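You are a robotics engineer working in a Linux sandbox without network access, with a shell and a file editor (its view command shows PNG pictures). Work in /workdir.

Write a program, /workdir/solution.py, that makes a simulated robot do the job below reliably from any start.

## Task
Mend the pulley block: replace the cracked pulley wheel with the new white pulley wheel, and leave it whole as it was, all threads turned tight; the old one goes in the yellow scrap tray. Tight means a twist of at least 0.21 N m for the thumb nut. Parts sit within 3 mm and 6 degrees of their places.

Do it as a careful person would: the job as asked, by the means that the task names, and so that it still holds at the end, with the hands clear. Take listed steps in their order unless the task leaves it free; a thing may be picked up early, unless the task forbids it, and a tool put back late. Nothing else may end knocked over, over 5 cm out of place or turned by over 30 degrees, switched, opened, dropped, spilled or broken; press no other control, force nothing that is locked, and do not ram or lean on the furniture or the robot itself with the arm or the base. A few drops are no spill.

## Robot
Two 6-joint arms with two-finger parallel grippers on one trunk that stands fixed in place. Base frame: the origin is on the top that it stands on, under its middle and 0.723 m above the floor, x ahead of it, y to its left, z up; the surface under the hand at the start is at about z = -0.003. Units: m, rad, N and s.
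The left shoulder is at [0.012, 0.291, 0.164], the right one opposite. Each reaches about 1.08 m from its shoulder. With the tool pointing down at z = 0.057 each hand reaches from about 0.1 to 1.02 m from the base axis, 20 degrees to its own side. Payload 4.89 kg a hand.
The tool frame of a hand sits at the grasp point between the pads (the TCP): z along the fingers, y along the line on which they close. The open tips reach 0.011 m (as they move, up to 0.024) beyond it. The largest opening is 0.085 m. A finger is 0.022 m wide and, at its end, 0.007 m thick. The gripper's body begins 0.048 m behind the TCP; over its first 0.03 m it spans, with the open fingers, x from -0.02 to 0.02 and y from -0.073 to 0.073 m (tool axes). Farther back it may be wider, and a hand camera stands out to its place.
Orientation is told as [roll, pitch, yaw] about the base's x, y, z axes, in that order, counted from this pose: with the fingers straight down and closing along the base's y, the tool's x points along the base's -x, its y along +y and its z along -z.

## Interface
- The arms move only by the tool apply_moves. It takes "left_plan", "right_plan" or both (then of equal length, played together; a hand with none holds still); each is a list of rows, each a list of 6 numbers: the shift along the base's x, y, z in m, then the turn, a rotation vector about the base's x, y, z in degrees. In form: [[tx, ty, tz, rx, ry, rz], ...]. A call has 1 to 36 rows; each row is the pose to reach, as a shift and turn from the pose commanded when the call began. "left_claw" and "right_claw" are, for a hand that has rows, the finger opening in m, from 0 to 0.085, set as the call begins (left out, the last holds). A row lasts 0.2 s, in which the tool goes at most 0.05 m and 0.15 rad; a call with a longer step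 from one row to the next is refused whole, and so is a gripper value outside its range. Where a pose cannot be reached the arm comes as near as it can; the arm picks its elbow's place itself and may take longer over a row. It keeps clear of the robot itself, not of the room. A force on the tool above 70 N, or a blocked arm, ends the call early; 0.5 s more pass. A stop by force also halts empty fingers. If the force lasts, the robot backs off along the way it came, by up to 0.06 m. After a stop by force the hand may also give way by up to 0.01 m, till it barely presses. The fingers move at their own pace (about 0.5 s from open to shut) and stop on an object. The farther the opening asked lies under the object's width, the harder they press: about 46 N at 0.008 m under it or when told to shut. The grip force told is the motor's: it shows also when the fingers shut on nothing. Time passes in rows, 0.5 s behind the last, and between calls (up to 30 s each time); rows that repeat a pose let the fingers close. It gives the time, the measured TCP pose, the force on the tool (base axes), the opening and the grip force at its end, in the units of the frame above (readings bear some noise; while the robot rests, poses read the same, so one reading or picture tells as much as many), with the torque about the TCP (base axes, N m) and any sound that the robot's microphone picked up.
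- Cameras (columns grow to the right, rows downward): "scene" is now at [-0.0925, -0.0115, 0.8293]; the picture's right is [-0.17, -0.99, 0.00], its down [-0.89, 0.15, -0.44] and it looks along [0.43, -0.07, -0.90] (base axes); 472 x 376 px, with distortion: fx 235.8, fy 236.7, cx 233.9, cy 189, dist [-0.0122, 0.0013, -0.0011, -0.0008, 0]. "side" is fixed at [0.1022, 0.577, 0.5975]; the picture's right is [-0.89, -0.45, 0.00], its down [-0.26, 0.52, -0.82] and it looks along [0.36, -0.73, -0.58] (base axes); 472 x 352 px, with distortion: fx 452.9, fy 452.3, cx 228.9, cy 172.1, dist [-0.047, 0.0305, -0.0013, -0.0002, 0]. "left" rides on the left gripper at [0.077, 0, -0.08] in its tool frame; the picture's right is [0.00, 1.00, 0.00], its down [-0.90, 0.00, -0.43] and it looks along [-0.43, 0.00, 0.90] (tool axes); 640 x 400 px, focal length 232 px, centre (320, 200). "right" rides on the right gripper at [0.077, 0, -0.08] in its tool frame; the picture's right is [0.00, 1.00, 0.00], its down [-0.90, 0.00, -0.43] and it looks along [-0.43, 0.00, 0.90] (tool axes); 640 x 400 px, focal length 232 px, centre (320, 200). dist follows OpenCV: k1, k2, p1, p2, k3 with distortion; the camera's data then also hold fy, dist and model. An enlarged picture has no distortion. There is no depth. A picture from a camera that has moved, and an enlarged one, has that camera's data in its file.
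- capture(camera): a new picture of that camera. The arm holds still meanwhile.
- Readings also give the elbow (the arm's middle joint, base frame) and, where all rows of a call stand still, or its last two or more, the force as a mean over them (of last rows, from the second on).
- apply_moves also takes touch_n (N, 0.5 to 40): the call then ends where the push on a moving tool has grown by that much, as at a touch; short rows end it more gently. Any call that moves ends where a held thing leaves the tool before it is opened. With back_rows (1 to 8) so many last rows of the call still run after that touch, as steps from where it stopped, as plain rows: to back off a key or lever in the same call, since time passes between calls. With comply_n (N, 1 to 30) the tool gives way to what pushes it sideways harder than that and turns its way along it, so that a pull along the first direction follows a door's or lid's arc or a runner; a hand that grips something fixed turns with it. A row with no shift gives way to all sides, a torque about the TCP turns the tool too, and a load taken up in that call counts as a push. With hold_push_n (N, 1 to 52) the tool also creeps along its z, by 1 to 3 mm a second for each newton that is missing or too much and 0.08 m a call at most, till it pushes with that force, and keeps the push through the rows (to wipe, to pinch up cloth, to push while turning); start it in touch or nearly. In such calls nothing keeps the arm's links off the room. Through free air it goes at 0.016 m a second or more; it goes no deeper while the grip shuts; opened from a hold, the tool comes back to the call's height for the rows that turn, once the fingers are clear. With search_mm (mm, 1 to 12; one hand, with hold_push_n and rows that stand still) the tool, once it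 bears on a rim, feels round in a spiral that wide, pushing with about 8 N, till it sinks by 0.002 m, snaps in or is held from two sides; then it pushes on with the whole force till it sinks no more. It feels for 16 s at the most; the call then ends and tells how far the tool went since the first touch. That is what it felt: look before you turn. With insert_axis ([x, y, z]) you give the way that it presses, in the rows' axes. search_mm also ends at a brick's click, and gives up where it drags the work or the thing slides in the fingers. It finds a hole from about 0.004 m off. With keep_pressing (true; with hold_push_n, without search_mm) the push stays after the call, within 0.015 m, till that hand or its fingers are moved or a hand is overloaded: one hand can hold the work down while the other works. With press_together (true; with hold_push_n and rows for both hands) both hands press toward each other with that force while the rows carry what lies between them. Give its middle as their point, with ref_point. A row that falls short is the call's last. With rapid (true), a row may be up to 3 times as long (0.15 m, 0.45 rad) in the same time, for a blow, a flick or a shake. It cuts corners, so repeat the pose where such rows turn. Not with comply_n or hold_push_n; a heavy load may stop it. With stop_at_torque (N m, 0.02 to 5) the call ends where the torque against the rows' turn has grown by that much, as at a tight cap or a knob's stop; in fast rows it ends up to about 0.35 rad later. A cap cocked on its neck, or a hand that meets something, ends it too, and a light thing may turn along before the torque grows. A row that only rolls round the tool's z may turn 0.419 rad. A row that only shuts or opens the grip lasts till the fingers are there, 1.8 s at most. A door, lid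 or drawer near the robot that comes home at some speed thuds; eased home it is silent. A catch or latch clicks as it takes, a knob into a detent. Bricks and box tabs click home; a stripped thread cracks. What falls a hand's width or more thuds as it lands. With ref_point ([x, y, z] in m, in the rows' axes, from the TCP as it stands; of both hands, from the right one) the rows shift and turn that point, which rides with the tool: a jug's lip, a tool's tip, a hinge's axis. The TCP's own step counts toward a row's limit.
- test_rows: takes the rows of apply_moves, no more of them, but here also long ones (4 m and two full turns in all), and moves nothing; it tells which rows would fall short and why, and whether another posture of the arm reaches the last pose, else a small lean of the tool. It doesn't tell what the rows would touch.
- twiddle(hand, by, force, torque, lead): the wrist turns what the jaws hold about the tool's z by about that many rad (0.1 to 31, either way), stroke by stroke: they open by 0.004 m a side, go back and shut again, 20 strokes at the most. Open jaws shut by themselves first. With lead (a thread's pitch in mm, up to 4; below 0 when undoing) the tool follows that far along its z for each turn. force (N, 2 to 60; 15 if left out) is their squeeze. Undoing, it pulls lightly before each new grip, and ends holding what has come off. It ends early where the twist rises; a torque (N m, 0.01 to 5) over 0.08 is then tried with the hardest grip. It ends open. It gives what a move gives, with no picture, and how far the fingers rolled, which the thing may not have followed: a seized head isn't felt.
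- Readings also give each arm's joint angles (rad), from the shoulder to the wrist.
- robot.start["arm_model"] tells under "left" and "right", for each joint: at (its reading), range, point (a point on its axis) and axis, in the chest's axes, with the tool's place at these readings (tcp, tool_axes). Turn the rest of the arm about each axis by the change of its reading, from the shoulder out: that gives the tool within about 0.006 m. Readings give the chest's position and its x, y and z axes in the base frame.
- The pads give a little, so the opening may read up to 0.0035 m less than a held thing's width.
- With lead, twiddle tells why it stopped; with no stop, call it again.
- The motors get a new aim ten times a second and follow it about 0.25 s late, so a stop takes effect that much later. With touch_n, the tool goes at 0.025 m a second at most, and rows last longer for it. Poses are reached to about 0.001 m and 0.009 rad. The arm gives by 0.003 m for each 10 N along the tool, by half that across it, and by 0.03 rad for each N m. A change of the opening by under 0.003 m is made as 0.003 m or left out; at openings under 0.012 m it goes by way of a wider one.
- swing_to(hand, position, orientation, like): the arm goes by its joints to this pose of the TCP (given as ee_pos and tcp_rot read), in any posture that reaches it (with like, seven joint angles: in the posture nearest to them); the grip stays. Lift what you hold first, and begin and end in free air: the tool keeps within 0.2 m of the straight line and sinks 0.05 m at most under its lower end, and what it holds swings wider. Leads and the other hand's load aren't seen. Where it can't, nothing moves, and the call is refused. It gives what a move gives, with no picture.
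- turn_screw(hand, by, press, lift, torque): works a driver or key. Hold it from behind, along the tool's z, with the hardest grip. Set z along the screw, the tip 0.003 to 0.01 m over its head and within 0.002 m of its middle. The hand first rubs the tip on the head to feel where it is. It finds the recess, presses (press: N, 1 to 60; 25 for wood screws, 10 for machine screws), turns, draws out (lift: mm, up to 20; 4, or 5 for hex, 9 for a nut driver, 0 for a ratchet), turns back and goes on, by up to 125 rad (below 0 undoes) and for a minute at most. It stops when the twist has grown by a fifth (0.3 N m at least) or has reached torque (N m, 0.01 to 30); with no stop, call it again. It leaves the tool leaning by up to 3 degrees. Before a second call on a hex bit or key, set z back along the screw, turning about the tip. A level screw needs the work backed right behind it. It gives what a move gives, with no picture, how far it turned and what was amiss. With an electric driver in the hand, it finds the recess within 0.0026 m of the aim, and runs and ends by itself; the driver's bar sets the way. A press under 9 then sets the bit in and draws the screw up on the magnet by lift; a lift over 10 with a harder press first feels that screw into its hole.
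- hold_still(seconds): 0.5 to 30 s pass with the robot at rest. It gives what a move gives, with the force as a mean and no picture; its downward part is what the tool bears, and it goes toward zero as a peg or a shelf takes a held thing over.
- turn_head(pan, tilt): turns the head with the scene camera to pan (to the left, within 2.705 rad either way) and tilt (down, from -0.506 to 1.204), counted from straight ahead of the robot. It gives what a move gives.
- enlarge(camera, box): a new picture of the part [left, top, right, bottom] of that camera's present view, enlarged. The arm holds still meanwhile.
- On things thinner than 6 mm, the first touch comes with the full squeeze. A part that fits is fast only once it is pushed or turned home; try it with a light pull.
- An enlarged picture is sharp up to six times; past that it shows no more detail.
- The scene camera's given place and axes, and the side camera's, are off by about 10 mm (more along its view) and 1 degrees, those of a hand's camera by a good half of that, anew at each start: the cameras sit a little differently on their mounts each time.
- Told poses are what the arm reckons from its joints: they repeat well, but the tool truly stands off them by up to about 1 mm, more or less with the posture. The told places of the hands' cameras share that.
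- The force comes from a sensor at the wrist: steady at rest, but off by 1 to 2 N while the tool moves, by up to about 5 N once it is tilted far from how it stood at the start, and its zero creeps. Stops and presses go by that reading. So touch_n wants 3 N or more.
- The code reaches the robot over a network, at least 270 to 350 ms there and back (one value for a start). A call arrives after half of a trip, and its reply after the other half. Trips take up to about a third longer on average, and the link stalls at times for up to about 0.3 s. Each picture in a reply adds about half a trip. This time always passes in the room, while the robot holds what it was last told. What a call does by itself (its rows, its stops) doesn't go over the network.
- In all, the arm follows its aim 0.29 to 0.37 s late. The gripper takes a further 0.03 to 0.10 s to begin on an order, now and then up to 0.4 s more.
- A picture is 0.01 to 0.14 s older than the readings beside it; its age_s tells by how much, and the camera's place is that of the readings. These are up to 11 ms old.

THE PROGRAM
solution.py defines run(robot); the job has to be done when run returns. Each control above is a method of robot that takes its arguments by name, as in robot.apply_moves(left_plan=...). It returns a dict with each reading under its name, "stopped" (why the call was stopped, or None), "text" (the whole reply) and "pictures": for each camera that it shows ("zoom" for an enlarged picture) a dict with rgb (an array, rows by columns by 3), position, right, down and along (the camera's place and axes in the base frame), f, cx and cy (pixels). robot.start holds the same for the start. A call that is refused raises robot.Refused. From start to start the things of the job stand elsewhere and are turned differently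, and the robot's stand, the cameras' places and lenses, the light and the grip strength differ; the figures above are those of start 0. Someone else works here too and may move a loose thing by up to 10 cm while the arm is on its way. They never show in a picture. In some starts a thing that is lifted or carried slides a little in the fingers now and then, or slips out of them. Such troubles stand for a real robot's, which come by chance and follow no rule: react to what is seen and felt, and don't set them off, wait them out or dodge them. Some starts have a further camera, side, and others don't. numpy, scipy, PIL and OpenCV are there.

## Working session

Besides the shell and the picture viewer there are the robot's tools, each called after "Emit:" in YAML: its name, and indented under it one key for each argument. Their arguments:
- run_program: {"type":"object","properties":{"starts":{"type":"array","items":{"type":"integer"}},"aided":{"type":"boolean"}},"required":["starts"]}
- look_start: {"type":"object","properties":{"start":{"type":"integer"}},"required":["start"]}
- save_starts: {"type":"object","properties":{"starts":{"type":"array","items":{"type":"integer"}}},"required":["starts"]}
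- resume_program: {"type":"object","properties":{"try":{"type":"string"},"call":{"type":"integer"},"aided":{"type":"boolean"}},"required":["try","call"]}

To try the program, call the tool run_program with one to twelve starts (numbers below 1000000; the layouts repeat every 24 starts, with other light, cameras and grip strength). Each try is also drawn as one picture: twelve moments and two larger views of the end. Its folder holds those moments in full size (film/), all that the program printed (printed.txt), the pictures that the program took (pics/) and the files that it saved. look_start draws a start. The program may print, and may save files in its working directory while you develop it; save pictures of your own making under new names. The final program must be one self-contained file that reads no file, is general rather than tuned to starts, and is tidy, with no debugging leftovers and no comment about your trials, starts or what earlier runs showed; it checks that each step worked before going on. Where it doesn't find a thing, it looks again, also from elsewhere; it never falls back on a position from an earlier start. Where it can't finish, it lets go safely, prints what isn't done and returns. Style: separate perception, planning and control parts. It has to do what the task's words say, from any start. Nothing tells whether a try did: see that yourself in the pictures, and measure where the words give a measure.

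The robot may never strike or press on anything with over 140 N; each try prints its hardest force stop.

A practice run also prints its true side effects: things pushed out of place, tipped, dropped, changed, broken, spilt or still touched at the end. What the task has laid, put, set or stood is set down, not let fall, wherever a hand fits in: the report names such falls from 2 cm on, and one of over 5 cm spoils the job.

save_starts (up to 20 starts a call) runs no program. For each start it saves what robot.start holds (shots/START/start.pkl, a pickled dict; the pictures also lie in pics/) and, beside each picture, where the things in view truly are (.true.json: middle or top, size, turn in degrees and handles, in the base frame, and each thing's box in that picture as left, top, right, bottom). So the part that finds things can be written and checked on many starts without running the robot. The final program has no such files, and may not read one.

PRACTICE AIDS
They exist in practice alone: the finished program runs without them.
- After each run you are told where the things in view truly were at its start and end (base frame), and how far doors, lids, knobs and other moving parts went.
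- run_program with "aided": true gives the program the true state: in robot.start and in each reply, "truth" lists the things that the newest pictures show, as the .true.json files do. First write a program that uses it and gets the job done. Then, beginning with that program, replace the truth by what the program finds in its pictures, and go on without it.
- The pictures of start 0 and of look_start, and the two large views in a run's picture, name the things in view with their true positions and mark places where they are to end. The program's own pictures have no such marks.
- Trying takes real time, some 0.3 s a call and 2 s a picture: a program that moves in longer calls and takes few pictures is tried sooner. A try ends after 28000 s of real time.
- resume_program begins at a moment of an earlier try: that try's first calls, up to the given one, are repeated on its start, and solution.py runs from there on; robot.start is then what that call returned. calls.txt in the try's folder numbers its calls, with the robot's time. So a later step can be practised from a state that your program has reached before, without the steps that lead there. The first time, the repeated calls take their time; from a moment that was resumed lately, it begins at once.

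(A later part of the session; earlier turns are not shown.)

```bash
cd /workdir && ls && wc -l src/* src_v1/* && cat build.sh && cat sb.sh && ls runs | tail -30
```

```text
build.sh
dv.py
exp
mont.py
pics
pk.py
runs
sb.sh
shots
solution.py
src
src_v1
start0
summ.py
t1.py
t2.py
t3.py
t4.py
t5.py
t6.py
t7.py
t8.py
t_col.py
t_col2.py
t_dim.py
t_dim2.py
t_fit.py
tl.py
   106 src/a_head.py
   314 src/b_fit.py
   257 src/c_find.py
   224 src/d_plan.py
   203 src/e_control.py
   494 src/f_job.py
    67 src/z_dev.py
    37 src/z_fault.py
   105 src_v1/a_head.py
   297 src_v1/b_fit.py
   221 src_v1/c_find.py
   137 src_v1/d_plan.py
   203 src_v1/e_control.py
   447 src_v1/f_job.py
    67 src_v1/z_dev.py
    35 src_v1/z_fault.py
  3214 total
#!/bin/bash
cd /workdir
cat src/[a-f]_*.py > solution.py
for x in "$@"; do cat src/$x.py >> solution.py; done
python3 -m pyflakes solution.py 2>/dev/null; python3 -c "import ast;ast.parse(open('solution.py').read())"; wc -l solution.py
#!/bin/bash
# sb.sh run before after [k-th setback]
f=runs/$1/log.txt; n=$(grep -n "SETBACK" $f | sed -n "${4:-1}p" | cut -d: -f1); sed -n "$((n-$2)),$((n+$3))p" $f | sed 's/stopped in row \([0-9]*\) (left hand): the \(.\{20\}\).*/STOP \1 \2/' | cut -c1-200
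010_start1
010_start17
010_start5
011_start5
012_start10
012_start12
012_start15
012_start18
012_start19
012_start21
012_start22
012_start26
012_start3
012_start7
013_start13
013_start16
013_start2
013_start4
013_start6
013_start8
014_start0
014_start11
014_start14
014_start20
014_start23
014_start9
015_start0
015_start14
015_start20
015_start23
```

```bash
cd /workdir && cat src/a_head.py src/b_fit.py
```

```text
"""Mend the pulley block: take it apart, swap the cracked wheel, and build it up again.

One hand does the work and finds everything with its own camera, which it first
calibrates on the block.  The file has four parts: perception, planning, control
and the job that ties them together.

Frames: a part has its origin in the middle of its underside, z up and x along its
length; the block's y points to the leaflet.  A hand has its origin at the TCP, z
pointing up the fingers, y along the closing line, and its camera on the -x side.
Units are m, rad and N.
"""
from collections import namedtuple

import cv2
import numpy as np
from scipy.spatial.transform import Rotation

# ======================================================================================
# Geometry of the parts and of the hand
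# ======================================================================================

PLATE_SIZE = (0.180, 0.070, 0.005)
PLATE_HOLE, PLATE_HOLE_AT = 0.003, (0.078, 0.023)
COVER_SIZE = (0.160, 0.032, 0.010)
COVER_STUD_HOLE, COVER_AXLE_HOLE = 0.0045, 0.0055
NUT_RADIUS, NUT_BORE, NUT_HEIGHT = 0.0137, 0.0043, 0.017
COLLAR_RADIUS, COLLAR_HEIGHT = 0.008, 0.005
WHEEL_RADIUS, WHEEL_BUSH, WHEEL_BORE = 0.025, 0.008, 0.0052
WHEEL_HEIGHT, WHEEL_CHAMFER = 0.020, 0.0008
TRAY_SIZE, TRAY_FLOOR = (0.108, 0.118, 0.025), 0.004
STUD_AT, STUD_TOP, AXLE_TOP = 0.062, 0.071, 0.056
LOWER_SEAT, UPPER_SEAT, COVER_SEAT, NUT_SEAT = 0.005, 0.025, 0.047, 0.057
THREAD_PITCH, THREAD_LENGTH = 0.00125, 0.0078
BOARD_SIZE, BOARD_AT = (0.40, 0.34, 0.009), 0.07

UP = np.array([0.0, 0.0, 1.0])
OPEN = 0.085


def tip_reach(opening):
    """How far the fingertips stand beyond the TCP at this opening."""
    return float(np.interp(opening, [0.0, 0.028, 0.04, 0.05, 0.06, 0.07, 0.085],
                           [0.0242, 0.0239, 0.0229, 0.0213, 0.0191, 0.0166, 0.0112]))


def wrapped(angle, period=2 * np.pi):
    return (angle + period / 2) % period - period / 2


def turn_matrix(rotation_vector):
    return cv2.Rodrigues(np.asarray(rotation_vector, float))[0]


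class Pose:
    """A rigid placement: position p and rotation matrix R."""

    def __init__(self, p=(0, 0, 0), R=None):
        self.p = np.array(p, float)
        self.R = np.eye(3) if R is None else R

    @staticmethod
    def level(p, yaw=0.0):
        return Pose(p, turn_matrix(yaw * UP))

    def __matmul__(self, other):
        return Pose(self.p + self.R @ other.p, self.R @ other.R)

    def __call__(self, points):
        return np.asarray(points, float) @ self.R.T + self.p

    def inverse(self):
        return Pose(-self.R.T @ self.p, self.R.T)

    def nudged(self, step):
        """Shifted by step[:3] and turned about its own origin by step[3:], in outer axes."""
        return Pose(self.p + step[:3], turn_matrix(step[3:]) @ self.R)

    def raised(self, by):
        return Pose(self.p + by * UP, self.R)

    def at_height(self, z):
        return self.raised(z - self.p[2])

    def turned(self, by):
        return Pose(self.p, turn_matrix(by * UP) @ self.R)

    def upright(self):
        return Pose.level(self.p, self.yaw)

    @property
    def yaw(self):
        return float(np.arctan2(self.R[1, 0] - self.R[0, 1], self.R[0, 0] + self.R[1, 1]))

    @property
    def tilt(self):
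        return float(np.arccos(np.clip(self.R[2, 2], -1, 1)))


def apart(a, b):
    """Distance between two poses as seen from above."""
    return float(np.linalg.norm((a.p - b.p)[:2]))


def turn_between(a, b):
    """The rotation vector that takes the axes of pose a to those of pose b."""
    return Rotation.from_matrix(b.R @ a.R.T).as_rotvec()
# ======================================================================================
# Perception: pictures
# ======================================================================================

def camera_pose(picture):
    axes = np.column_stack([picture["right"], picture["down"], picture["along"]])
    return Pose(picture["position"], Rotation.from_matrix(axes).as_matrix())


class View:
    """A picture without distortion, the place it was taken from, and which pixels count."""

    def __init__(self, picture, correction=None, balance=1.0):
        self.told = camera_pose(picture)
        self.pose = self.told @ (correction or Pose())
        self.f = float(picture["f"])
        self.centre = np.array([picture["cx"], picture["cy"]], float) - 0.5
        self.rgb = cv2.GaussianBlur((picture["rgb"] * balance).astype(np.float32), (0, 0), 0.7)
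        self.usable = np.ones(self.rgb.shape[:2], np.float32)
        self.hand = None
        self._blurred = {1: self.rgb}

    def depth(self, points):
        return np.maximum((points - self.pose.p) @ self.pose.R[:, 2], 1e-3)

    def project(self, points):
        local = (points - self.pose.p) @ self.pose.R
        return self.centre + self.f * local[..., :2] / np.maximum(local[..., 2:], 1e-3)

    def on_level(self, pixels, z):
        """Where the rays through these pixels meet the level plane at height z."""
        slope = (np.asarray(pixels, float) - self.centre) / self.f
        rays = slope @ self.pose.R[:, :2].T + self.pose.R[:, 2]
        return self.pose.p + rays * (z - self.pose.p[2]) / np.minimum(rays[..., 2:], -0.05)

    def blurred(self, stride):
        if stride not in self._blurred:
            self._blurred[stride] = cv2.GaussianBlur(self.rgb, (0, 0), 0.6 * stride)
        return self._blurred[stride]

    def sees(self, points):
        return sample(self.usable, self.project(points)) > 0.99

    def colours(self, points):
        return sample(self.rgb, self.project(points))

    def silhouette(self, points):
        """A mask of the convex body with these corners."""
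        pixels = np.clip(self.project(points), -5000, 5000).astype(np.int32)
        return cv2.fillConvexPoly(np.zeros_like(self.usable), cv2.convexHull(pixels), 1.0)

    def hide(self, points):
        self.usable *= 1 - self.silhouette(points)

    def hide_all_but(self, points):
        self.usable *= self.silhouette(points)


def sample(image, pixels):
    """Values of an image at an array of pixel positions; zero outside it."""
    grid = np.asarray(pixels, np.float32)
    if grid.size == 0:
        return np.zeros(grid.shape[:-1] + image.shape[2:], np.float32)
    flat = grid.reshape(-1, grid.shape[-2], 2) if grid.ndim > 1 else grid.reshape(1, 1, 2)
    values = cv2.remap(image, np.clip(flat, -9, 9000), None, cv2.INTER_LINEAR)
    return values.reshape(grid.shape[:-1] + image.shape[2:])


# ======================================================================================
# Perception: edge models of the parts
# ======================================================================================

# An edge is a row of points with their tangents, a point on its inner side, a cue (the mix
# of red, green and blue that the inner side has more of, or None for any contrast), and
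# how far the real edge may lie from it.
Edge = namedtuple("Edge", "points tangents inside cue slack", defaults=[0.0005])
DARKER = (-0.33, -0.33, -0.33)
REDDER = (1.0, -0.7, -0.3)
YELLOWER = (0.2, 0.8, -1.0)
GREYER = (-1.0, 0.0, 1.0)


def ring(radius, z=0.0, count=32, at=(0.0, 0.0)):
    angles = np.linspace(0, 2 * np.pi, count, endpoint=False)
    return np.column_stack([at[0] + radius * np.cos(angles), at[1] + radius * np.sin(angles),
                            np.full(count, z)])


def rectangle(size, z=0.0):
    return np.array([[x * size[0] / 2, y * size[1] / 2, z]
                     for x, y in ((1, 1), (-1, 1), (-1, -1), (1, -1))])


def box_corners(xs, ys, zs):
    return np.array([[x, y, z] for x in xs for y in ys for z in zs], float)


def circle_edge(radius, z, cue, count=32, at=(0.0, 0.0)):
    points, middle = ring(radius, z, count, at), np.array([at[0], at[1], z])
    return Edge(points, np.cross(UP, points - middle) / radius, middle, cue)


def prism_outline(base, height, eye, cue, spacing, uprights=True):
    """The outline of an upright convex prism as it is seen from the eye."""
    ahead, rise, floor = np.roll(base, -1, axis=0), height * UP, base[0, 2]
    facing = np.sum((eye - base) * np.cross(ahead - base, UP), axis=1) > 0
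    top, foot = facing != (eye[2] > floor + height), facing != (eye[2] < floor)
    corner = (facing != np.roll(facing, 1)) & uprights
    starts = np.vstack([base[top] + rise, base[foot], base[corner]])
    spans = np.vstack([ahead[top] + rise, ahead[foot], base[corner] + rise]) - starts
    lengths = np.linalg.norm(spans, axis=1)
    counts = np.maximum(1, np.round(lengths / spacing)).astype(int)
    which = np.repeat(np.arange(len(counts)), counts)
    shares = np.array([(index + 0.5) / count for count in counts for index in range(count)])
    return Edge(starts[which] + spans[which] * shares[:, None], (spans / lengths[:, None])[which],
                base.mean(axis=0) + rise / 2, cue)


def facing_ends(eye, height):
    """Heights of those flat ends of a part that the eye looks onto, not just along."""
    margin = 0.3 * np.linalg.norm(eye)
    return [z for z, lead in ((height, eye[2] - height), (0.0, -eye[2])) if lead > margin]


def nut_edges(eye):
    knob = ring(NUT_RADIUS, COLLAR_HEIGHT, 60)
    edges = [prism_outline(knob, NUT_HEIGHT - COLLAR_HEIGHT, eye, REDDER, 0.003)]
    ends = facing_ends(eye, NUT_HEIGHT)
    if NUT_HEIGHT not in ends:
        collar = circle_edge(COLLAR_RADIUS, 0.0, YELLOWER, 40)
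        shown = (collar.points @ eye > 0) | (eye[2] < 0)
        edges.append(collar._replace(points=collar.points[shown], tangents=collar.tangents[shown]))
    return edges + [circle_edge(NUT_BORE, z, None, 24) for z in ends]


def wheel_edges(eye):
    rim = ring(WHEEL_RADIUS, WHEEL_CHAMFER, 72)
    edges = [prism_outline(rim, WHEEL_HEIGHT - 2 * WHEEL_CHAMFER, eye, None, 0.003, False)]
    for z in facing_ends(eye, WHEEL_HEIGHT):
        edges += [circle_edge(WHEEL_BUSH, z, YELLOWER), circle_edge(WHEEL_BORE, z, None, 16)]
    return edges


def cover_edges(eye):
    edges = [prism_outline(rectangle(COVER_SIZE), COVER_SIZE[2], eye, None, 0.0025)]
    for z in facing_ends(eye, COVER_SIZE[2]):
        edges += [circle_edge(radius, z, None, 20, (x, 0.0)) for x, radius in (
            (-STUD_AT, COVER_STUD_HOLE), (0.0, COVER_AXLE_HOLE), (STUD_AT, COVER_STUD_HOLE))]
    return edges


def tray_edges(eye):
    outline = prism_outline(rectangle(TRAY_SIZE), TRAY_SIZE[2], eye, YELLOWER, 0.004, False)
    return [outline._replace(slack=0.002)]


def plate_edges(eye):
    holes = rectangle(2 * np.array(PLATE_HOLE_AT))
    return [prism_outline(rectangle(PLATE_SIZE), PLATE_SIZE[2], eye, GREYER, 0.003)] + [
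        circle_edge(PLATE_HOLE, PLATE_SIZE[2], DARKER, 16, hole[:2]) for hole in holes]


# ======================================================================================
# Perception: fitting the models to pictures
# ======================================================================================

Match = namedtuple("Match", "points normals pixels contrast scale share")
Fit = namedtuple("Fit", "pose score share")
SLIDE, RISE, ROLL, PITCH, TURN = (0, 1), (2,), (3,), (4,), (5,)
FINE_SEARCH = (0.003, 0.002, 0.0012, 0.0008, 0.0008)
ROUGH_SEARCH = (0.006, 0.004) + FINE_SEARCH
LEAST_CONTRAST = 0.05


def edges_seen(view, model, pose):
    """The edges that a part at this pose shows to the camera, which is kept outside it."""
    eye = pose.inverse()(view.pose.p) + 1e-9
    return model(eye * max(1.0, 0.095 / np.linalg.norm(eye)))


def match_edges(view, model, pose, width):
    """For each visible point of the model, find the clearest edge within width of it."""
    edges = edges_seen(view, model, pose)
    points = np.vstack([edge.points for edge in edges])
    tangents = np.vstack([edge.tangents for edge in edges])
    insides = np.vstack([np.tile(edge.inside, (len(edge.points), 1)) for edge in edges])
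    cues = np.vstack([np.tile(edge.cue or (0, 0, 0), (len(edge.points), 1)) for edge in edges])

    pixels = view.project(pose(points))
    along = view.project(pose(points + 1e-4 * tangents)) - pixels
    normals = along[:, ::-1] * (1, -1) / (np.linalg.norm(along, axis=1, keepdims=True) + 1e-12)
    inward = np.sum(normals * (pixels - view.project(pose(insides))), axis=1) < 0
    normals[inward] *= -1

    scale = view.f / np.maximum(view.depth(pose(points)), 0.04)
    reach = max(2.5, width * float(np.median(scale)))
    stride = max(1, int(reach / 7))
    count = int(np.ceil(reach / stride))
    offsets = np.arange(-count - 2, count + 3) * stride
    lines = pixels[:, None] + offsets[:, None] * normals[:, None]
    seen = sample(view.usable, lines).min(axis=1) > 0.99
    profiles = sample(view.blurred(stride), lines)
    profiles /= profiles.mean(axis=1, keepdims=True) + 10.0
    steps = profiles[:, :-2] - profiles[:, 2:]
    response = np.where(cues.any(axis=1)[:, None], np.einsum("nkc,nc->nk", steps, cues),
                        np.linalg.norm(steps, axis=2) / np.sqrt(3))

    before, middle, after = response[:, :-2], response[:, 1:-1], response[:, 2:]
    peaks = np.where((middle >= before) & (middle >= after), np.maximum(middle, 0), 0)
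    best = np.argmax(peaks * (1 - 0.5 * (offsets[2:-2] / offsets[-3]) ** 2), axis=1)
    at = np.arange(len(points)), best
    bend = np.minimum(before[at] - 2 * middle[at] + after[at], -1e-6)
    offset = offsets[2:-2][best] + stride * np.clip((before[at] - after[at]) / (2 * bend), -1, 1)
    found = pixels + offset[:, None] * normals
    return Match(points[seen], normals[seen], found[seen], peaks[at][seen], scale[seen],
                 float(seen.mean()))


def misfits(view, pose, match):
    """How far each model point lies from its edge, in m at the part."""
    gaps = view.project(pose(match.points)) - match.pixels
    return np.sum(gaps * match.normals, axis=1) / match.scale


def robust_step(misfit_of, count, matches, width):
    """The change of count parameters that best removes the misfits, ignoring stray edges."""
    misfit = misfit_of(np.zeros(count))
    slopes = np.column_stack([(misfit_of(1e-5 * unit) - misfit) / 1e-5 for unit in np.eye(count)])
    contrast = np.concatenate([match.contrast for match in matches])
    trust = np.clip(contrast / (3 * LEAST_CONTRAST), 0, 1) ** 2
    spread = np.maximum(0.35 * width, 0.7 / np.concatenate([match.scale for match in matches]))
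    step, weights = np.zeros(count), trust
    for _ in range(6):
        normal = slopes.T @ (slopes * weights[:, None]) + 1e-5 * np.eye(count)
        step = -np.linalg.solve(normal, slopes.T @ (weights * misfit))
        weights = trust / (1 + ((misfit + slopes @ step) / spread) ** 2) ** 2
    return step


def spread_over(freedoms, values):
    step = np.zeros(6)
    step[list(freedoms)] = values
    return step


def rate(view, model, pose):
    """The share of the model's visible points that lie on an edge, and the share visible."""
    slack = max(edge.slack for edge in edges_seen(view, model, pose))
    match = match_edges(view, model, pose, 2 * slack)
    near = np.abs(misfits(view, pose, match)) < np.maximum(slack, 0.9 / match.scale)
    hits = near & (match.contrast > LEAST_CONTRAST)
    return Fit(pose, float(hits.mean()) if len(hits) >= 20 else 0.0, match.share)


def fit(view, model, pose, freedoms, widths=FINE_SEARCH, frame=None):
    """Move a model onto the edges in the view, in the given freedoms of the given frame."""
    def misfit_of(values):
        return misfits(view, frame @ local.nudged(spread_over(freedoms, values)), match)

    frame = frame or Pose()
    local = frame.inverse() @ pose
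    for width in widths:
        match = match_edges(view, model, frame @ local, width)
        if np.count_nonzero(match.contrast > LEAST_CONTRAST) < 15:
            return Fit(frame @ local, 0.0, match.share)
        step = spread_over(freedoms, robust_step(misfit_of, len(freedoms), [match], width))
        excess = max(1.0, np.linalg.norm(step[:3]) / 0.008, np.linalg.norm(step[3:]) / 0.2)
        local = local.nudged(step / excess)
    return rate(view, model, frame @ local)


def nut_seats(block):
    return [block @ Pose((side * STUD_AT, 0, NUT_SEAT)) for side in (-1, 1)]


def calibrate(views, blocks):
    """Find how the camera truly sits on its mount from views of the whole block.

    blocks holds where each view, uncorrected, shows the block.  Returns the correction
    of the camera's pose, the block's pose, and how far the views still disagree on it.
    The camera's height is left as told, since views from an upright hand cannot show it.
    """
    def members(block):
        return [(nut_edges, seat) for seat in nut_seats(block)] + [(plate_edges, block)]

    def changed(values):
        return (correction.nudged(np.r_[values[:2] @ across_hand, values[2:5]]),
                block.nudged(spread_over(SLIDE + RISE + TURN, values[5:])))

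    def misfit_of(values):
        mount, placed = changed(values)
        for view in views:
            view.pose = view.told @ mount
        poses = [pose for _, pose in members(placed)]
        return np.concatenate([misfits(view, poses[index], match)
                               for view, index, match in sightings])

    correction, block, sightings = Pose(), blocks[0], []
    across_hand = np.linalg.svd(views[0].told.R[2:])[2][1:]
    for view, seen in zip(views, blocks):
        for index, seat in enumerate(nut_seats(seen)):
            nut = fit(view, nut_edges, seat, SLIDE, ROUGH_SEARCH).pose
            sightings.append((view, index, match_edges(view, nut_edges, nut, 0.0015)))
    for width in (0.1, 0.02, 0.004) + FINE_SEARCH:
        if width in FINE_SEARCH:
            sightings = [(view, index, match_edges(view, model, pose, width))
                         for view in views for index, (model, pose) in enumerate(members(block))]
        matches = [match for _, _, match in sightings]
        correction, block = changed(robust_step(misfit_of, 9, matches, width))
        for view in views:
            view.pose = view.told @ correction
    gaps = [apart(fit(view, nut_edges, seat, SLIDE, ROUGH_SEARCH).pose, seat)
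            for view in views for seat in nut_seats(block)]
    return correction, block, float(np.median(gaps))
```

```bash
cd /workdir && cat src/c_find.py
```

```text
# ======================================================================================
# Perception: finding things by colour and shape
# ======================================================================================

# Hues as log ratios of red to green and of green to blue.
HUES = {"grey": (0.0, 0.0), "wood": (0.18, 0.29), "brown": (0.30, 0.52), "yellow": (0.2, 0.8),
        "red": (0.8, 0.11), "blue": (-0.42, -0.48), "green": (-0.6, 0.3), "pink": (0.5, -0.3),
        "orange": (0.7, 0.65)}

# shade tells whether a grey thing is lighter (1) or darker (-1) than a grey table top.
Kind = namedtuple("Kind", "size is_round edges hue shade")
NUT = Kind((0.028, 0.028, NUT_HEIGHT), True, nut_edges, "red", 0)
WHITE_WHEEL = Kind((0.05, 0.05, WHEEL_HEIGHT), True, wheel_edges, "grey", 1)
BLUE_WHEEL = WHITE_WHEEL._replace(hue="blue", shade=0)
BROWN_WHEEL = WHITE_WHEEL._replace(hue="brown", shade=0)
COVER = Kind(COVER_SIZE, False, cover_edges, "grey", -1)
TRAY = Kind(TRAY_SIZE, False, tray_edges, "yellow", 0)
CELL = 0.0025
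SOUND = 0.55    # the score from which a fit is believed,
CLEAR = 0.8     # from which other heights and leans need not be tried,
EXACT = 0.9     # and from which nothing else need be tried
MARGIN = 0.15   # by so much an unexpected pose has to score better than the expected one
LEVEL = 0.07    # a lean below this is taken for none
STEEP = 0.6     # a part that leans more than this is overturned


def chroma(colours):
    logs = np.log(colours + 6.0)
    return logs[..., :2] - logs[..., 1:]


def has_hue(colours, hue):
    gaps = chroma(colours)[..., None, :] - np.array(list(HUES.values()), np.float32)
    return np.argmin(np.sum(gaps ** 2, axis=-1), axis=-1) == list(HUES).index(hue)


def white_balance(colours, hue):
    """The gains of red, green and blue that give most of these colours that hue."""
    cast = np.median(chroma(colours.reshape(-1, 3)), axis=0) - HUES[hue]
    return np.exp([-cast[0], 0.0, cast[1]])


def corners(kind, margin=0.0):
    """The corners of a part's convex hull, grown by a margin."""
    size = np.array(kind.size) + 2 * margin
    return np.vstack([ring(size[0] / 2, z, 16) if kind.is_round else rectangle(size, z)
                      for z in (-margin, kind.size[2] + margin)])


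def ground_under(kind, pose):
    """The level frame under a part's middle, at the height of its lowest point."""
    points = pose(corners(kind))
    return Pose.level(points.mean(axis=0), pose.yaw).at_height(points[:, 2].min())


def stance(kind, rotation):
    """The pose in which a part, turned like this, stands on the ground at the origin."""
    return Pose(-ground_under(kind, Pose(R=rotation)).p, rotation)


def overturned_stances(kind):
    """A part upside down, where that makes a difference, and on its edge."""
    on_edge = stance(kind, turn_matrix((np.pi / 2, 0, 0)))
    turns = np.arange(12 if kind.is_round else 1) * np.pi / 6
    upside_down = [stance(kind, turn_matrix((np.pi, 0, 0)))] if kind is NUT else []
    return upside_down + [Pose().turned(turn) @ on_edge for turn in turns]


def outline_distance(kind, points):
    """How far points lie outside a part's outline as seen from above; below 0 inside."""
    if kind.is_round:
        return np.linalg.norm(points[..., :2], axis=-1) - kind.size[0] / 2
    beyond = np.abs(points[..., :2]) - np.array(kind.size[:2]) / 2
    return np.linalg.norm(np.maximum(beyond, 0), axis=-1) + np.minimum(beyond.max(axis=-1), 0)


def level_grid(half_x, half_y, z=0.0, cell=CELL):
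    x, y = np.meshgrid(*[np.arange(-int(half / cell), int(half / cell) + 1) * cell
                         for half in (half_x, half_y)])
    return np.dstack([x, y, np.full_like(x, z)])


def hue_share(view, kind, pose):
    """How much of what the view shows just inside the part's outline has the part's hue."""
    points = level_grid(kind.size[0] / 2, kind.size[1] / 2, kind.size[2] / 2)
    depth = -outline_distance(kind, points)
    points = pose(points[(depth > 0.0015) & (depth < 0.16 * kind.size[1])])
    points = points[view.sees(points)]
    return float(has_hue(view.colours(points), kind.hue).mean()) if len(points) else 0.0


def is_bare(view, points):
    """Whether the view shows nothing but wood, lit or in shadow, at these points."""
    colours = view.colours(points[view.sees(points)])
    return len(colours) == 0 or np.mean(has_hue(colours, "wood") | has_hue(colours, "brown")) > 0.95


def candidates(view, kind, ground, half_size, most=4):
    """Likely poses of a part that lies flat on the ground around its origin, best first."""
    points = level_grid(*half_size, kind.size[2])
    colours, seen = view.colours(ground(points)), view.sees(ground(points))
    layers = np.dstack([has_hue(colours, kind.hue), np.log(colours.mean(axis=-1) + 6.0), seen])
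    layers = (layers * seen[..., None]).astype(np.float32)

    def means(stencil):
        sums = cv2.filter2D(layers, -1, stencil / stencil.sum(), borderType=cv2.BORDER_CONSTANT)
        share = np.maximum(sums[..., 2], 0.01)
        return sums[..., 0] / share, sums[..., 1] / share, share

    radius = np.hypot(*kind.size[:2]) / 2 + 0.015
    yaws = [0.0] if kind.is_round else np.radians(np.arange(-90, 90, 6))
    scores = []
    for yaw in yaws:
        distance = outline_distance(kind, Pose.level((0, 0, 0), -yaw)(level_grid(radius, radius)))
        alike, light, share = means(distance < -0.001)
        alike_around, light_around, share_around = means((distance > 0.001) & (distance < 0.011))
        standing_out = np.maximum(1 - alike_around, kind.shade * (light - light_around))
        standing_out = np.minimum(standing_out, 1)
        if kind.edges is wheel_edges:
            standing_out = (standing_out + 1 - means(distance < WHEEL_BUSH - WHEEL_RADIUS)[0]) / 2
        scores.append(alike ** 2 * standing_out * np.minimum(share, share_around) ** 0.5)
    best, turns, found = np.max(scores, axis=0), np.argmax(scores, axis=0), []
    while len(found) < most and best.max() > 0.08:
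        at = np.unravel_index(best.argmax(), best.shape)
        found.append(ground @ Pose.level(points[at] * (1, 1, 0), yaws[turns[at]]))
        best[np.linalg.norm(points - points[at], axis=-1) < 0.7 * kind.size[0]] = 0
    return found


def all_candidates(view, kind, ground, half_size):
    """Likely places of a part that lies flat, and then of one that stands on its edge."""
    length, width, height = kind.size
    on_edge = kind._replace(size=(length, height, 0.7 * width), is_round=False, edges=None)
    return (candidates(view, kind, ground, half_size)
            + candidates(view, on_edge, ground, half_size, most=2))


def best_fit(view, kind, starts, freedoms, frame=None):
    """The best of the fits from these starts that show the right hue."""
    best = Fit(None, 0.0, 0.0)
    for start in starts:
        turning = () if kind.is_round and np.sin(start.tilt) < np.sin(STEEP) else TURN
        found = fit(view, kind.edges, start, freedoms + turning, ROUGH_SEARCH, frame)
        if (found.score > best.score and found.share > 0.3
                and hue_share(view, kind, found.pose) > 0.4):
            best = found
        if best.score > EXACT:
            break
    return best


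def find_resting(view, kind, guess):
    """The best fit of a part that rests near the guess: flat, overturned, or on something."""
    def better(expected, other):
        return other if other.score > max(expected.score, SOUND) + MARGIN else expected

    ground = ground_under(kind, guess)
    spots = candidates(view, kind, ground, np.full(2, kind.size[0] / 2 + 0.03), most=2)
    starts = [guess] + spots
    best = best_fit(view, kind, starts, SLIDE)
    if best.score < CLEAR:
        overturned = best_fit(view, kind, [spot @ standing for standing in overturned_stances(kind)
                                           for spot in [ground] + spots], SLIDE)
        best = better(best, overturned)
        starts += [overturned.pose] if overturned.pose else []
    if best.score < CLEAR:
        raised = [Pose(view.on_level(view.project(start.p), start.p[2] + rise), start.R)
                  for rise in (0, 0.01, -0.01, 0.025, 0.055) for start in starts]
        best = better(best, best_fit(view, kind, raised, SLIDE + RISE + ROLL + PITCH))
    if best.pose and best.pose.tilt < LEVEL:
        return best._replace(pose=best.pose.upright())
    return best


def find_held(view, kind, in_hand):
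    """Where a part sits in the hand's frame, given where it sat before."""
    best = rate(view, kind.edges, view.hand @ in_hand)
    for pitches, turning in (((0,), ()), ((0, 0.15, -0.15, 0.4, -0.4), PITCH)):
        starts = [view.hand @ in_hand.nudged((x, 0, z, 0, pitch, 0))
                  for pitch in pitches for x in (0, 0.007, -0.007) for z in (0, -0.007)]
        found = best_fit(view, kind, starts, SLIDE + RISE + turning, view.hand)
        if found.score > np.clip(best.score + MARGIN, SOUND, EXACT):
            best = found
        if best.score > EXACT:
            break
    return view.hand.inverse() @ best.pose


def find_block(view, ground, half_size):
    """The whole block, told by two red nuts with the grey cover between them, or None."""
    nuts = candidates(view, NUT, ground.raised(NUT_SEAT), half_size, most=8)
    for count, second in enumerate(nuts):
        for first in nuts[:count]:
            left, right = sorted((first.p, second.p), key=lambda p: -p[1])
            block = Pose.level((left + right) / 2 - NUT_SEAT * UP,
                               np.arctan2(right[1] - left[1], right[0] - left[0]))
            if (abs(apart(first, second) - 2 * STUD_AT) < 0.018
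                    and hue_share(view, COVER, block.raised(COVER_SEAT)) > 0.45):
                return block
    return None


def finger_bodies(opening):
    """Convex bodies, in the hand's frame, that enclose the two fingers."""
    tip, half = -tip_reach(opening), opening / 2
    pad = box_corners((-0.012, 0.012), (half, half + 0.009), (tip - 0.001, tip + 0.04))
    links = np.vstack([box_corners((-0.009, 0.009), (half + 0.007, half + 0.015), (tip + 0.004,)),
                       box_corners((-0.015, 0.015), (half + 0.003, half + 0.028), (tip + 0.036,)),
                       box_corners((-0.02, 0.02), (half / 2 + 0.002, half + 0.036), (0.05, 0.07))])
    return [body * (1, side, 1) for body in (pad, links) for side in (-1, 1)]


class HandCamera:
    """Takes calibrated views with a hand's camera, the fingers masked out."""

    def __init__(self, robot, arm):
        self.robot, self.arm = robot, arm
        self.correction, self.balance = Pose(), 1.0
        self.finder = View(robot.capture(camera=arm.side)["pictures"][arm.side])
        self.mount = arm.pose.inverse() @ self.finder.told

    def wide(self):
        return self._view(self.robot.capture(camera=self.arm.side)["pictures"][self.arm.side])

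    def close_up(self, points):
        """A view enlarged as far as it still takes in these points."""
        self.finder.pose = self.arm.pose @ self.mount @ self.correction
        whole = np.array(self.finder.rgb.shape[1::-1], float)
        pixels = np.clip(self.finder.project(points), 0, whole)
        low, high = pixels.min(axis=0), pixels.max(axis=0)
        size = whole * max(np.max((high - low) / whole), 1 / 6)
        corner = np.clip((low + high - size) / 2, 0, whole - size)
        box = [int(round(value)) for value in np.r_[corner, corner + size]]
        return self._view(self.robot.enlarge(camera=self.arm.side, box=box)["pictures"]["zoom"])

    def raise_by(self, height):
        """Correct the camera's place along the fingers."""
        self.correction = self.correction.nudged(np.r_[height * self.mount.R[2], 0, 0, 0])

    def _view(self, picture):
        view = View(picture, self.correction, self.balance)
        view.hand = view.told @ self.mount.inverse()
        for body in finger_bodies(self.arm.opening):
            view.hide(view.hand(body))
        return view


def head_views(robot):
    """Views from the head of the top in front of the robot: its middle, then all round."""
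    for pan, tilt in ((0, 1.1), (0.4, 1.1), (-0.4, 1.1), (0, 0.9)):
        robot.turn_head(pan=pan, tilt=tilt)
        height, width = robot.start["pictures"]["scene"]["rgb"].shape[:2]
        box = [int(share * length) for share in (0.29, 0.71) for length in (width, height)]
        picture = robot.enlarge(camera="scene", box=box)["pictures"]["zoom"]
        yield View(picture, balance=white_balance(picture["rgb"].astype(np.float32), "grey"))
```

```bash
cd /workdir && cat src/d_plan.py src/e_control.py
```

```text
# ======================================================================================
# Planning
# ======================================================================================

HOVER = 0.12         # height of the TCP over the board at which a carried part clears everything
SLIGHT_LEAN = 0.45   # how far the hand can lean over the board to any side,
FULL_LEAN = 0.9      # and away from its camera


class Part:
    """A thing of the job: its seat on the block, if any, and where it was last seen resting."""

    def __init__(self, name, kind, seat=None):
        self.name, self.kind = name, kind
        self.seat = None if seat is None else Pose(seat)
        self.pose = None
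        self.failed_grips = []


def grip_width(kind, in_hand):
    """The size of a held part along the closing line."""
    return kind.size[2] if abs(in_hand.R[1, 2]) > 0.7 else kind.size[1]


def approach_opening(kind):
    return kind.size[1] + 0.012


def grip_height(kind):
    """Height of the TCP over a part's underside: the fingertips end just short of it."""
    return tip_reach(kind.size[1]) + (COLLAR_HEIGHT - 0.001 if kind is NUT else 0.0015)


def is_true_grip(kind, in_hand):
    """Whether a part sits in the fingers well enough to be fitted."""
    along, lean = (0.002, LEVEL) if kind is NUT else (0.012, 2 * LEVEL)
    return (abs(in_hand.p[0]) < along and in_hand.tilt < lean
            and -0.0055 < in_hand.p[2] + grip_height(kind) < 0.003)


def pin_top(kind):
    """Height over the board at which a part leaves the studs or the axle."""
    return AXLE_TOP if kind.edges is wheel_edges else STUD_TOP


def pins(block, level):
    """Convex bodies that enclose the studs and the axle from this height up."""
    low = level - block.p[2]
    return [block(np.vstack([ring(0.005, z, 12, (x, 0)) for z in (low, top)]))
            for x, top in ((-STUD_AT, STUD_TOP), (0, AXLE_TOP), (STUD_AT, STUD_TOP)) if top > low]


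def solid(size, is_round=False):
    return Kind(size, is_round, None, None, 0)


def fixtures(block):
    """The plate in its corner stops, the leaflet behind the board, the studs and the axle."""
    leaflet = Pose((0, BOARD_AT + BOARD_SIZE[1] / 2, 0), turn_matrix((-0.25, 0, 0)))
    return [(solid((0.2, 0.09, 0.006)), block),
            (solid((0.42, 0.2, 0.28)), block @ leaflet @ Pose((0, 0.1, 0)))] + [
        (solid((width, width, top), True), block @ Pose((x, 0, 0))) for x, width, top in (
            (-STUD_AT, 0.016, STUD_TOP), (0, 0.01, AXLE_TOP), (STUD_AT, 0.016, STUD_TOP))]


def part_points(kind):
    """Points on a part's corners and all over its underside."""
    inside = level_grid(kind.size[0] / 2, kind.size[1] / 2, cell=0.012)
    return np.vstack([corners(kind), inside[outline_distance(kind, inside) < 0]])


def hand_points(opening):
    """Points on the outside of the fingers, the gripper's body, its camera and the wrist."""
    tip, half = -tip_reach(opening), opening / 2
    across = np.linspace(-0.011, 0.011, 5)
    finger = np.vstack([box_corners(across, (half, half + 0.004, half + 0.008), (tip, tip + 0.02)),
                        box_corners((-0.009, 0.009), (half + 0.014,), (tip + 0.012,)),
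                        box_corners((-0.015, 0.015), (half + 0.026,), (tip + 0.036,)),
                        box_corners((-0.02, 0.02), (0.073,), (0.048,)),
                        box_corners((-0.105, -0.08, -0.05), (0, 0.03), (0.06, 0.1))])
    return np.vstack([finger, finger * (1, -1, 1), ring(0.05, 0.12, 12), ring(0.06, 0.28, 12)])


def clearance(points, obstacles):
    """The least distance from rows of points to the obstacles; the tray counts by its walls."""
    least = np.inf
    for kind, pose in obstacles:
        local = pose.inverse()(points)
        across = outline_distance(kind, local)
        across = np.abs(across) - 0.004 if kind is TRAY else across
        least = np.minimum(least, np.maximum(across, local[..., 2] - kind.size[2]).min(axis=-1))
    return least


def can_rest(kind, pose, obstacles, block):
    """Whether a part at this pose would bear on the table, the board or a known thing."""
    points = pose(part_points(kind))
    height = points[:, 2].min() - block.p[2]
    return -0.016 < height < (0.08 if clearance(points, obstacles) < 0.008 else 0.01)


def by_room(hands, opening, obstacles, block):
    """Those hand poses that touch nothing: roomy ones first, then those along the block."""
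    points = hand_points(opening)
    rooms = [clearance(hand(points), obstacles) for hand in hands]
    merits = [min(room, 0.01) - 0.001 * np.linalg.norm(turn_between(block, hand))
              for room, hand in zip(rooms, hands)]
    return [hands[index] for index in np.argsort(merits)[::-1] if rooms[index] > -0.001]


def square_grips(kind, pose, block):
    """Groups of hand poses square to a part: round its middle, then higher up or further out."""
    turns = np.arange(0, 2 * np.pi, np.pi / 12 if kind.is_round else np.pi)
    if kind.is_round:
        turns += block.yaw - pose.yaw
    return [[pose @ Pose.level((along, 0, grip_height(kind) + higher), turn) for turn in turns]
            for along in ((0,) if kind.is_round else (0, 0.025, -0.025, 0.05, -0.05))
            for higher in (0, 0.0045)]


def righting_grips(kind, pose):
    """Groups of hand poses for an overturned part; the first can right it furthest."""
    ground, top = ground_under(kind, pose), pose.R[:, 2]
    away = np.arctan2(-top[1], -top[0])
    if not kind.is_round:
        choices = [(0, (pose.yaw, pose.yaw + np.pi))]
    elif pose.tilt > np.pi - STEEP:
        choices = [(pitch, np.arange(12) * np.pi / 6) for pitch in (-SLIGHT_LEAN, 0)]
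    else:
        choices = [(pitch, away + np.array(turns) * np.pi) for turns in ([0], [1], [0.5, -0.5])
                   for pitch in (-SLIGHT_LEAN, 0, SLIGHT_LEAN)]

    def grip(pitch, yaw):
        hand = Pose(pose(kind.size[2] / 2 * UP), turn_matrix((0, pitch, 0))).turned(yaw)
        hand = hand @ Pose((tip_reach(kind.size[1]) - 0.006) * UP)
        lowest = hand(hand_points(kind.size[1]))[:, 2].min()
        return hand.raised(max(ground.p[2] + 0.0015 - lowest, 0))

    return [[grip(pitch, yaw) for yaw in yaws] for pitch, yaws in choices]


def grip_poses(part, obstacles, block):
    """Hand poses from which the part can be gripped: best first, those that failed last."""
    def failures(hand):
        return sum(apart(hand, failed) < 0.01 and abs(hand.R[:, 1] @ failed.R[:, 1]) > 0.9
                   for failed in part.failed_grips)

    groups = (square_grips(part.kind, part.pose, block) if part.pose.tilt < STEEP
              else righting_grips(part.kind, part.pose))
    opening = approach_opening(part.kind)
    return sorted((hand for hands in groups for hand in by_room(hands, opening, obstacles, block)),
                  key=failures)


def tray_poses(tray, kind, in_hand, obstacles, block):
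    """Hand poses that stand the held part in the middle of the tray, best first."""
    hands = [tray.pose.raised(TRAY_FLOOR).turned(turn) @ in_hand.inverse()
             for turn in np.arange(4) * np.pi / 2]
    return by_room(hands, approach_opening(kind), obstacles, block)


def parking_stance(kind, in_hand):
    """The held part stood on the ground, as nearly upright as the hand can lean."""
    axis = np.cross(in_hand.R[:, 2], UP) + (0, 1e-6, 0)
    axis /= np.linalg.norm(axis)
    lean = min(in_hand.tilt, FULL_LEAN if axis[1] > 0.7 else SLIGHT_LEAN)
    return stance(kind, turn_matrix(lean * axis) @ in_hand.R)


def parking_poses(kind, in_hand, obstacles, block):
    """Hand poses that stand the held part on a free spot of the board, best first."""
    hand = parking_stance(kind, in_hand) @ in_hand.inverse()
    footprint = part_points(kind)
    points = np.vstack([footprint, hand(hand_points(approach_opening(kind)))])
    solids = [(solid(shape.size, shape.is_round), pose) for shape, pose in obstacles]
    board = block @ Pose((0, BOARD_AT, 0))
    spots = level_grid(BOARD_SIZE[0] / 2, BOARD_SIZE[1] / 2, cell=0.012).reshape(-1, 1, 3)
    options = []
    for turn in (0, np.pi / 2, -np.pi / 2):
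        placed = Pose().turned(turn)
        reach = np.abs(spots + placed(footprint)).max(axis=1)[:, :2]
        room = np.minimum(clearance(board(spots + placed(points)), solids),
                          np.min(np.array(BOARD_SIZE[:2]) / 2 - reach, axis=1))
        merit = np.minimum(room, 0.025) - 0.05 * np.linalg.norm(spots[:, 0], axis=1)
        options += [(merit[index] - 0.003 * abs(turn), Pose.level(spots[index, 0], turn))
                    for index in np.argsort(merit)[-15:] if room[index] > 0.005]
    options.sort(key=lambda option: -option[0])
    return [board @ spot @ hand for _, spot in options]


def calibration_poses(block):
    """Hand poses that show the block from all round and from two heights."""
    return [block @ Pose.level((x, y, z), turn) for x, y, z, turn in (
        (0, 0, 0.19, 0), (0, 0, 0.14, -np.pi / 2), (0, -0.04, 0.14, 0), (0, 0.04, 0.14, 0),
        (0, 0, 0.14, np.pi), (0, 0, 0.14, np.pi / 2))]


def survey_poses(block):
    """Hand poses that between them show the whole board and the table around it."""
    return [block @ Pose.level((x, y, z), turn) for x, y, z, turn in (
        (0, 0.03, 0.25, np.pi / 2), (0.1, 0.05, 0.25, 0), (-0.1, 0.05, 0.25, np.pi),
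        (0.05, -0.04, 0.22, np.pi / 2), (-0.08, 0.05, 0.22, 0), (0, 0.12, 0.22, np.pi / 2),
        (0, 0.03, 0.22, -np.pi / 2), (-0.22, 0.02, 0.25, np.pi / 2), (0.18, 0.08, 0.25, 0))]


def overhead_poses(pose, block):
    """Hand poses that look straight down on a place."""
    hands = [Pose(pose.p, block.R).at_height(block.p[2] + HOVER).turned(turn)
             for turn in np.arange(4) * np.pi / 2]
    return by_room(hands, OPEN, fixtures(block), block)


def search_areas(block):
    """Levels on which a loose part may lie, with their sizes: board, block and table."""
    board = block @ Pose((0, BOARD_AT, 0))
    return [(board, BOARD_SIZE), (block.raised(NUT_SEAT), (0.26, 0.14)),
            (board.raised(-BOARD_SIZE[2]), (0.8, 0.64))]


def sweep_poses():
    """Hand poses that show the top in front of the robot while the block is not yet found."""
    return [Pose.level((x, y, 0.34), 0) for x in (0.35, 0.45) for y in (0, 0.2, -0.15)]


# ======================================================================================
# Control
# ======================================================================================

class Setback(Exception):
    """A step did not work, but may be tried again."""


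class GiveUp(Exception):
    """The job cannot be finished."""


class Arm:
    """Checked moves of one arm."""

    ROW_TIME, MOST_ROWS = 0.2, 34
    TURN_STEP, ROLL_STEP = 0.14, 0.41
    STROKE = 1.5 * np.pi

    def __init__(self, robot, side):
        self.robot, self.side, self.reading = robot, side, robot.start
        self.shoulder = np.array([0.012, 0.291 if side == "left" else -0.291])

    def _read(self, name):
        return np.array(self.reading[f"{self.side}_{name}"], float)

    @property
    def pose(self):
        return Pose(self._read("ee_pos"),
                    Rotation.from_euler("xyz", self._read("tcp_rot")).as_matrix())

    @property
    def opening(self):
        return float(self._read("grip_width"))

    @property
    def load(self):
        """The downward force on the tool."""
        return -self._read("force")[2]

    @property
    def twist(self):
        """The torque with which the work resists a clockwise turn."""
        return self._read("moment")[2]

    def _bearing(self, pose):
        return np.arctan2(*(pose.p[:2] - self.shoulder)[::-1])

    def wrist(self, pose):
        """How far the wrist is rolled from the middle of its range at this pose."""
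        return wrapped(pose.yaw - self._bearing(pose))

    def _way_to(self, target):
        """The shift and turn to a pose, the way round that the wrist can go."""
        start = self.pose
        turn = turn_between(start, target)
        roll = self._bearing(target) + self.wrist(target) - self._bearing(start) - self.wrist(start)
        if abs(roll - turn[2]) > np.pi:
            turn *= 1 - 2 * np.pi / np.linalg.norm(turn)
        return np.r_[target.p - start.p, turn]

    @staticmethod
    def _rows(way, count):
        return [(np.r_[way[:3], np.degrees(way[3:])] * (row + 1) / count).tolist()
                for row in range(count)]

    def _play(self, way, speed=0.2, turn_step=TURN_STEP, rest=0, claw=None, **options):
        """Go this way in even rows.  Tells whether something stopped the arm."""
        total = 1 + int(max(np.linalg.norm(way[:3]) / (speed * self.ROW_TIME),
                            np.linalg.norm(way[3:]) / turn_step))
        if claw is not None:
            options[f"{self.side}_claw"] = float(claw)
        for done in range(0, total, self.MOST_ROWS):
            count = min(self.MOST_ROWS, total - done)
            rows = self._rows(way * count / total, count)
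            options[f"{self.side}_plan"] = rows + rows[-1:] * rest
            self.reading = self.robot.apply_moves(**options)
            if self.reading["stopped"]:
                return True
        return False

    def _check_at(self, target):
        if (np.linalg.norm(target.p - self.pose.p) > 0.005
                or np.linalg.norm(turn_between(self.pose, target)) > 0.05):
            raise Setback(f"the {self.side} hand did not get to its place")

    def reaches(self, target, down=0.0):
        """Whether the arm can go to a pose, and from there straight down."""
        way = self._way_to(target)
        rows = self._rows(way, 12) + self._rows(way - np.r_[down * UP, 0, 0, 0], 1)
        return "fall short" not in self.robot.test_rows(**{f"{self.side}_plan": rows})["text"]

    def move(self, target, speed=0.2, claw=None):
        """Go to a pose through free air."""
        self._play(self._way_to(target), speed, rest=2, claw=claw)
        self._check_at(target)

    def feel(self, target, speed=0.025, force=4.0):
        """Go toward a pose until something is touched.  Tells whether it was."""
        if self._play(self._way_to(target), speed, rest=1, touch_n=force):
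            return True
        self._check_at(target)
        return False

    def shift(self, height, speed):
        """Go straight up or down from the pose that was last commanded."""
        self._play(np.r_[height * UP, 0, 0, 0], speed, rest=2)

    def grip(self, opening):
        self._play(np.zeros(6), claw=opening)

    def roll(self, angle, rise=0.0, step=ROLL_STEP, **options):
        """Roll the hand about its fingers.  Tells whether something stopped it."""
        axis = self.pose.R[:, 2]
        return self._play(np.r_[rise * axis, angle * axis], turn_step=step, **options)

    def wind(self, end):
        """Roll the wrist to the anticlockwise (1) or clockwise (-1) end of its stroke."""
        self.roll(self.stroke_left(end))

    def stroke_left(self, end):
        return end * self.STROKE / 2 - self.wrist(self.pose)

    def feel_for_hole(self):
        """Bear lightly on a rim and circle until the held part sinks in."""
        self._play(np.zeros(6), rest=2, hold_push_n=8, search_mm=4, insert_axis=[0, 0, -1])


class IdleArm(Arm):
    """The arm that only has to keep out of the way: out at the side, or raised high."""

    WAY_UP = ((0.47, -0.42, 0.36), (0.36, -0.28, 0.40), (0.36, -0.28, 0.60), (0.30, -0.15, 0.65))
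    is_raised = False

    def change_place(self):
        self.is_raised = not self.is_raised
        for place in self.WAY_UP[1:] if self.is_raised else self.WAY_UP[-2::-1]:
            self.move(Pose(place))


class Thread:
    """Turns the thumb nut between the fingers on its stud, stroke by stroke."""

    LEAD = THREAD_PITCH / (2 * np.pi)
    LOOSE_GRIP, LIGHT_GRIP = 0.036, 0.021
    SNUG, TIGHT = 0.12, 0.30

    def __init__(self, arm, seated_height):
        self.arm, self.seated_height = arm, seated_height

    def _fresh_grip(self, end, opening):
        """Let go, wind the wrist to that end, and grip.  Returns the empty hand's reading."""
        self.arm.grip(self.LOOSE_GRIP)
        self.arm.wind(end)
        empty = self.arm.load, self.arm.twist
        self.arm.grip(opening)
        return empty

    def undo(self):
        """Unscrew the nut until a light pull lifts it."""
        arm = self.arm
        to_go = self.seated_height + THREAD_LENGTH - arm.pose.p[2]
        opening = 0.0
        while to_go > -3 * THREAD_PITCH:
            empty_load, _ = self._fresh_grip(-1, opening)
            opening = self.LIGHT_GRIP
            if arm.roll(arm.STROKE, arm.STROKE * self.LEAD):
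                raise Setback("a thumb nut did not turn freely")
            to_go -= arm.STROKE * self.LEAD
            if to_go < 0:
                arm.shift(0.003, 0.006)
                if arm.load - empty_load < 2.5:
                    return
                arm.shift(-0.003, 0.01)
        raise Setback("a thumb nut did not come off")

    def run_down(self):
        """Screw the nut on until it is snug, after a turn back that lets the thread catch."""
        arm = self.arm
        arm.wind(1)
        for stroke in range(int((THREAD_LENGTH + 4 * THREAD_PITCH) / (arm.STROKE * self.LEAD))):
            if stroke:
                self._fresh_grip(1, self.LIGHT_GRIP)
            above = max(arm.pose.p[2] - self.seated_height, 0.0)
            step = arm.ROLL_STEP if above > 2 * THREAD_PITCH else arm.ROLL_STEP / 2
            if arm.roll(-arm.STROKE, -min(arm.STROKE * self.LEAD, above), step,
                        stop_at_torque=self.SNUG):
                return
        raise Setback("a thumb nut did not take the thread")

    def tighten(self):
        """Turn on in small steps until the wrist has twice measured the full twist."""
        arm = self.arm
        _, zero = self._fresh_grip(1, 0.0)
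        twists = [0.0]
        while arm.stroke_left(-1) < 0:
            arm.roll(-np.clip(0.6 * (self.TIGHT - max(twists)), 0.06, 0.2), step=0.07, rest=2)
            twists.append(arm.twist - zero)
            if sorted(twists)[-2] > self.TIGHT:
                return sorted(twists)[-2]
        raise Setback("a thumb nut did not get tight")
```

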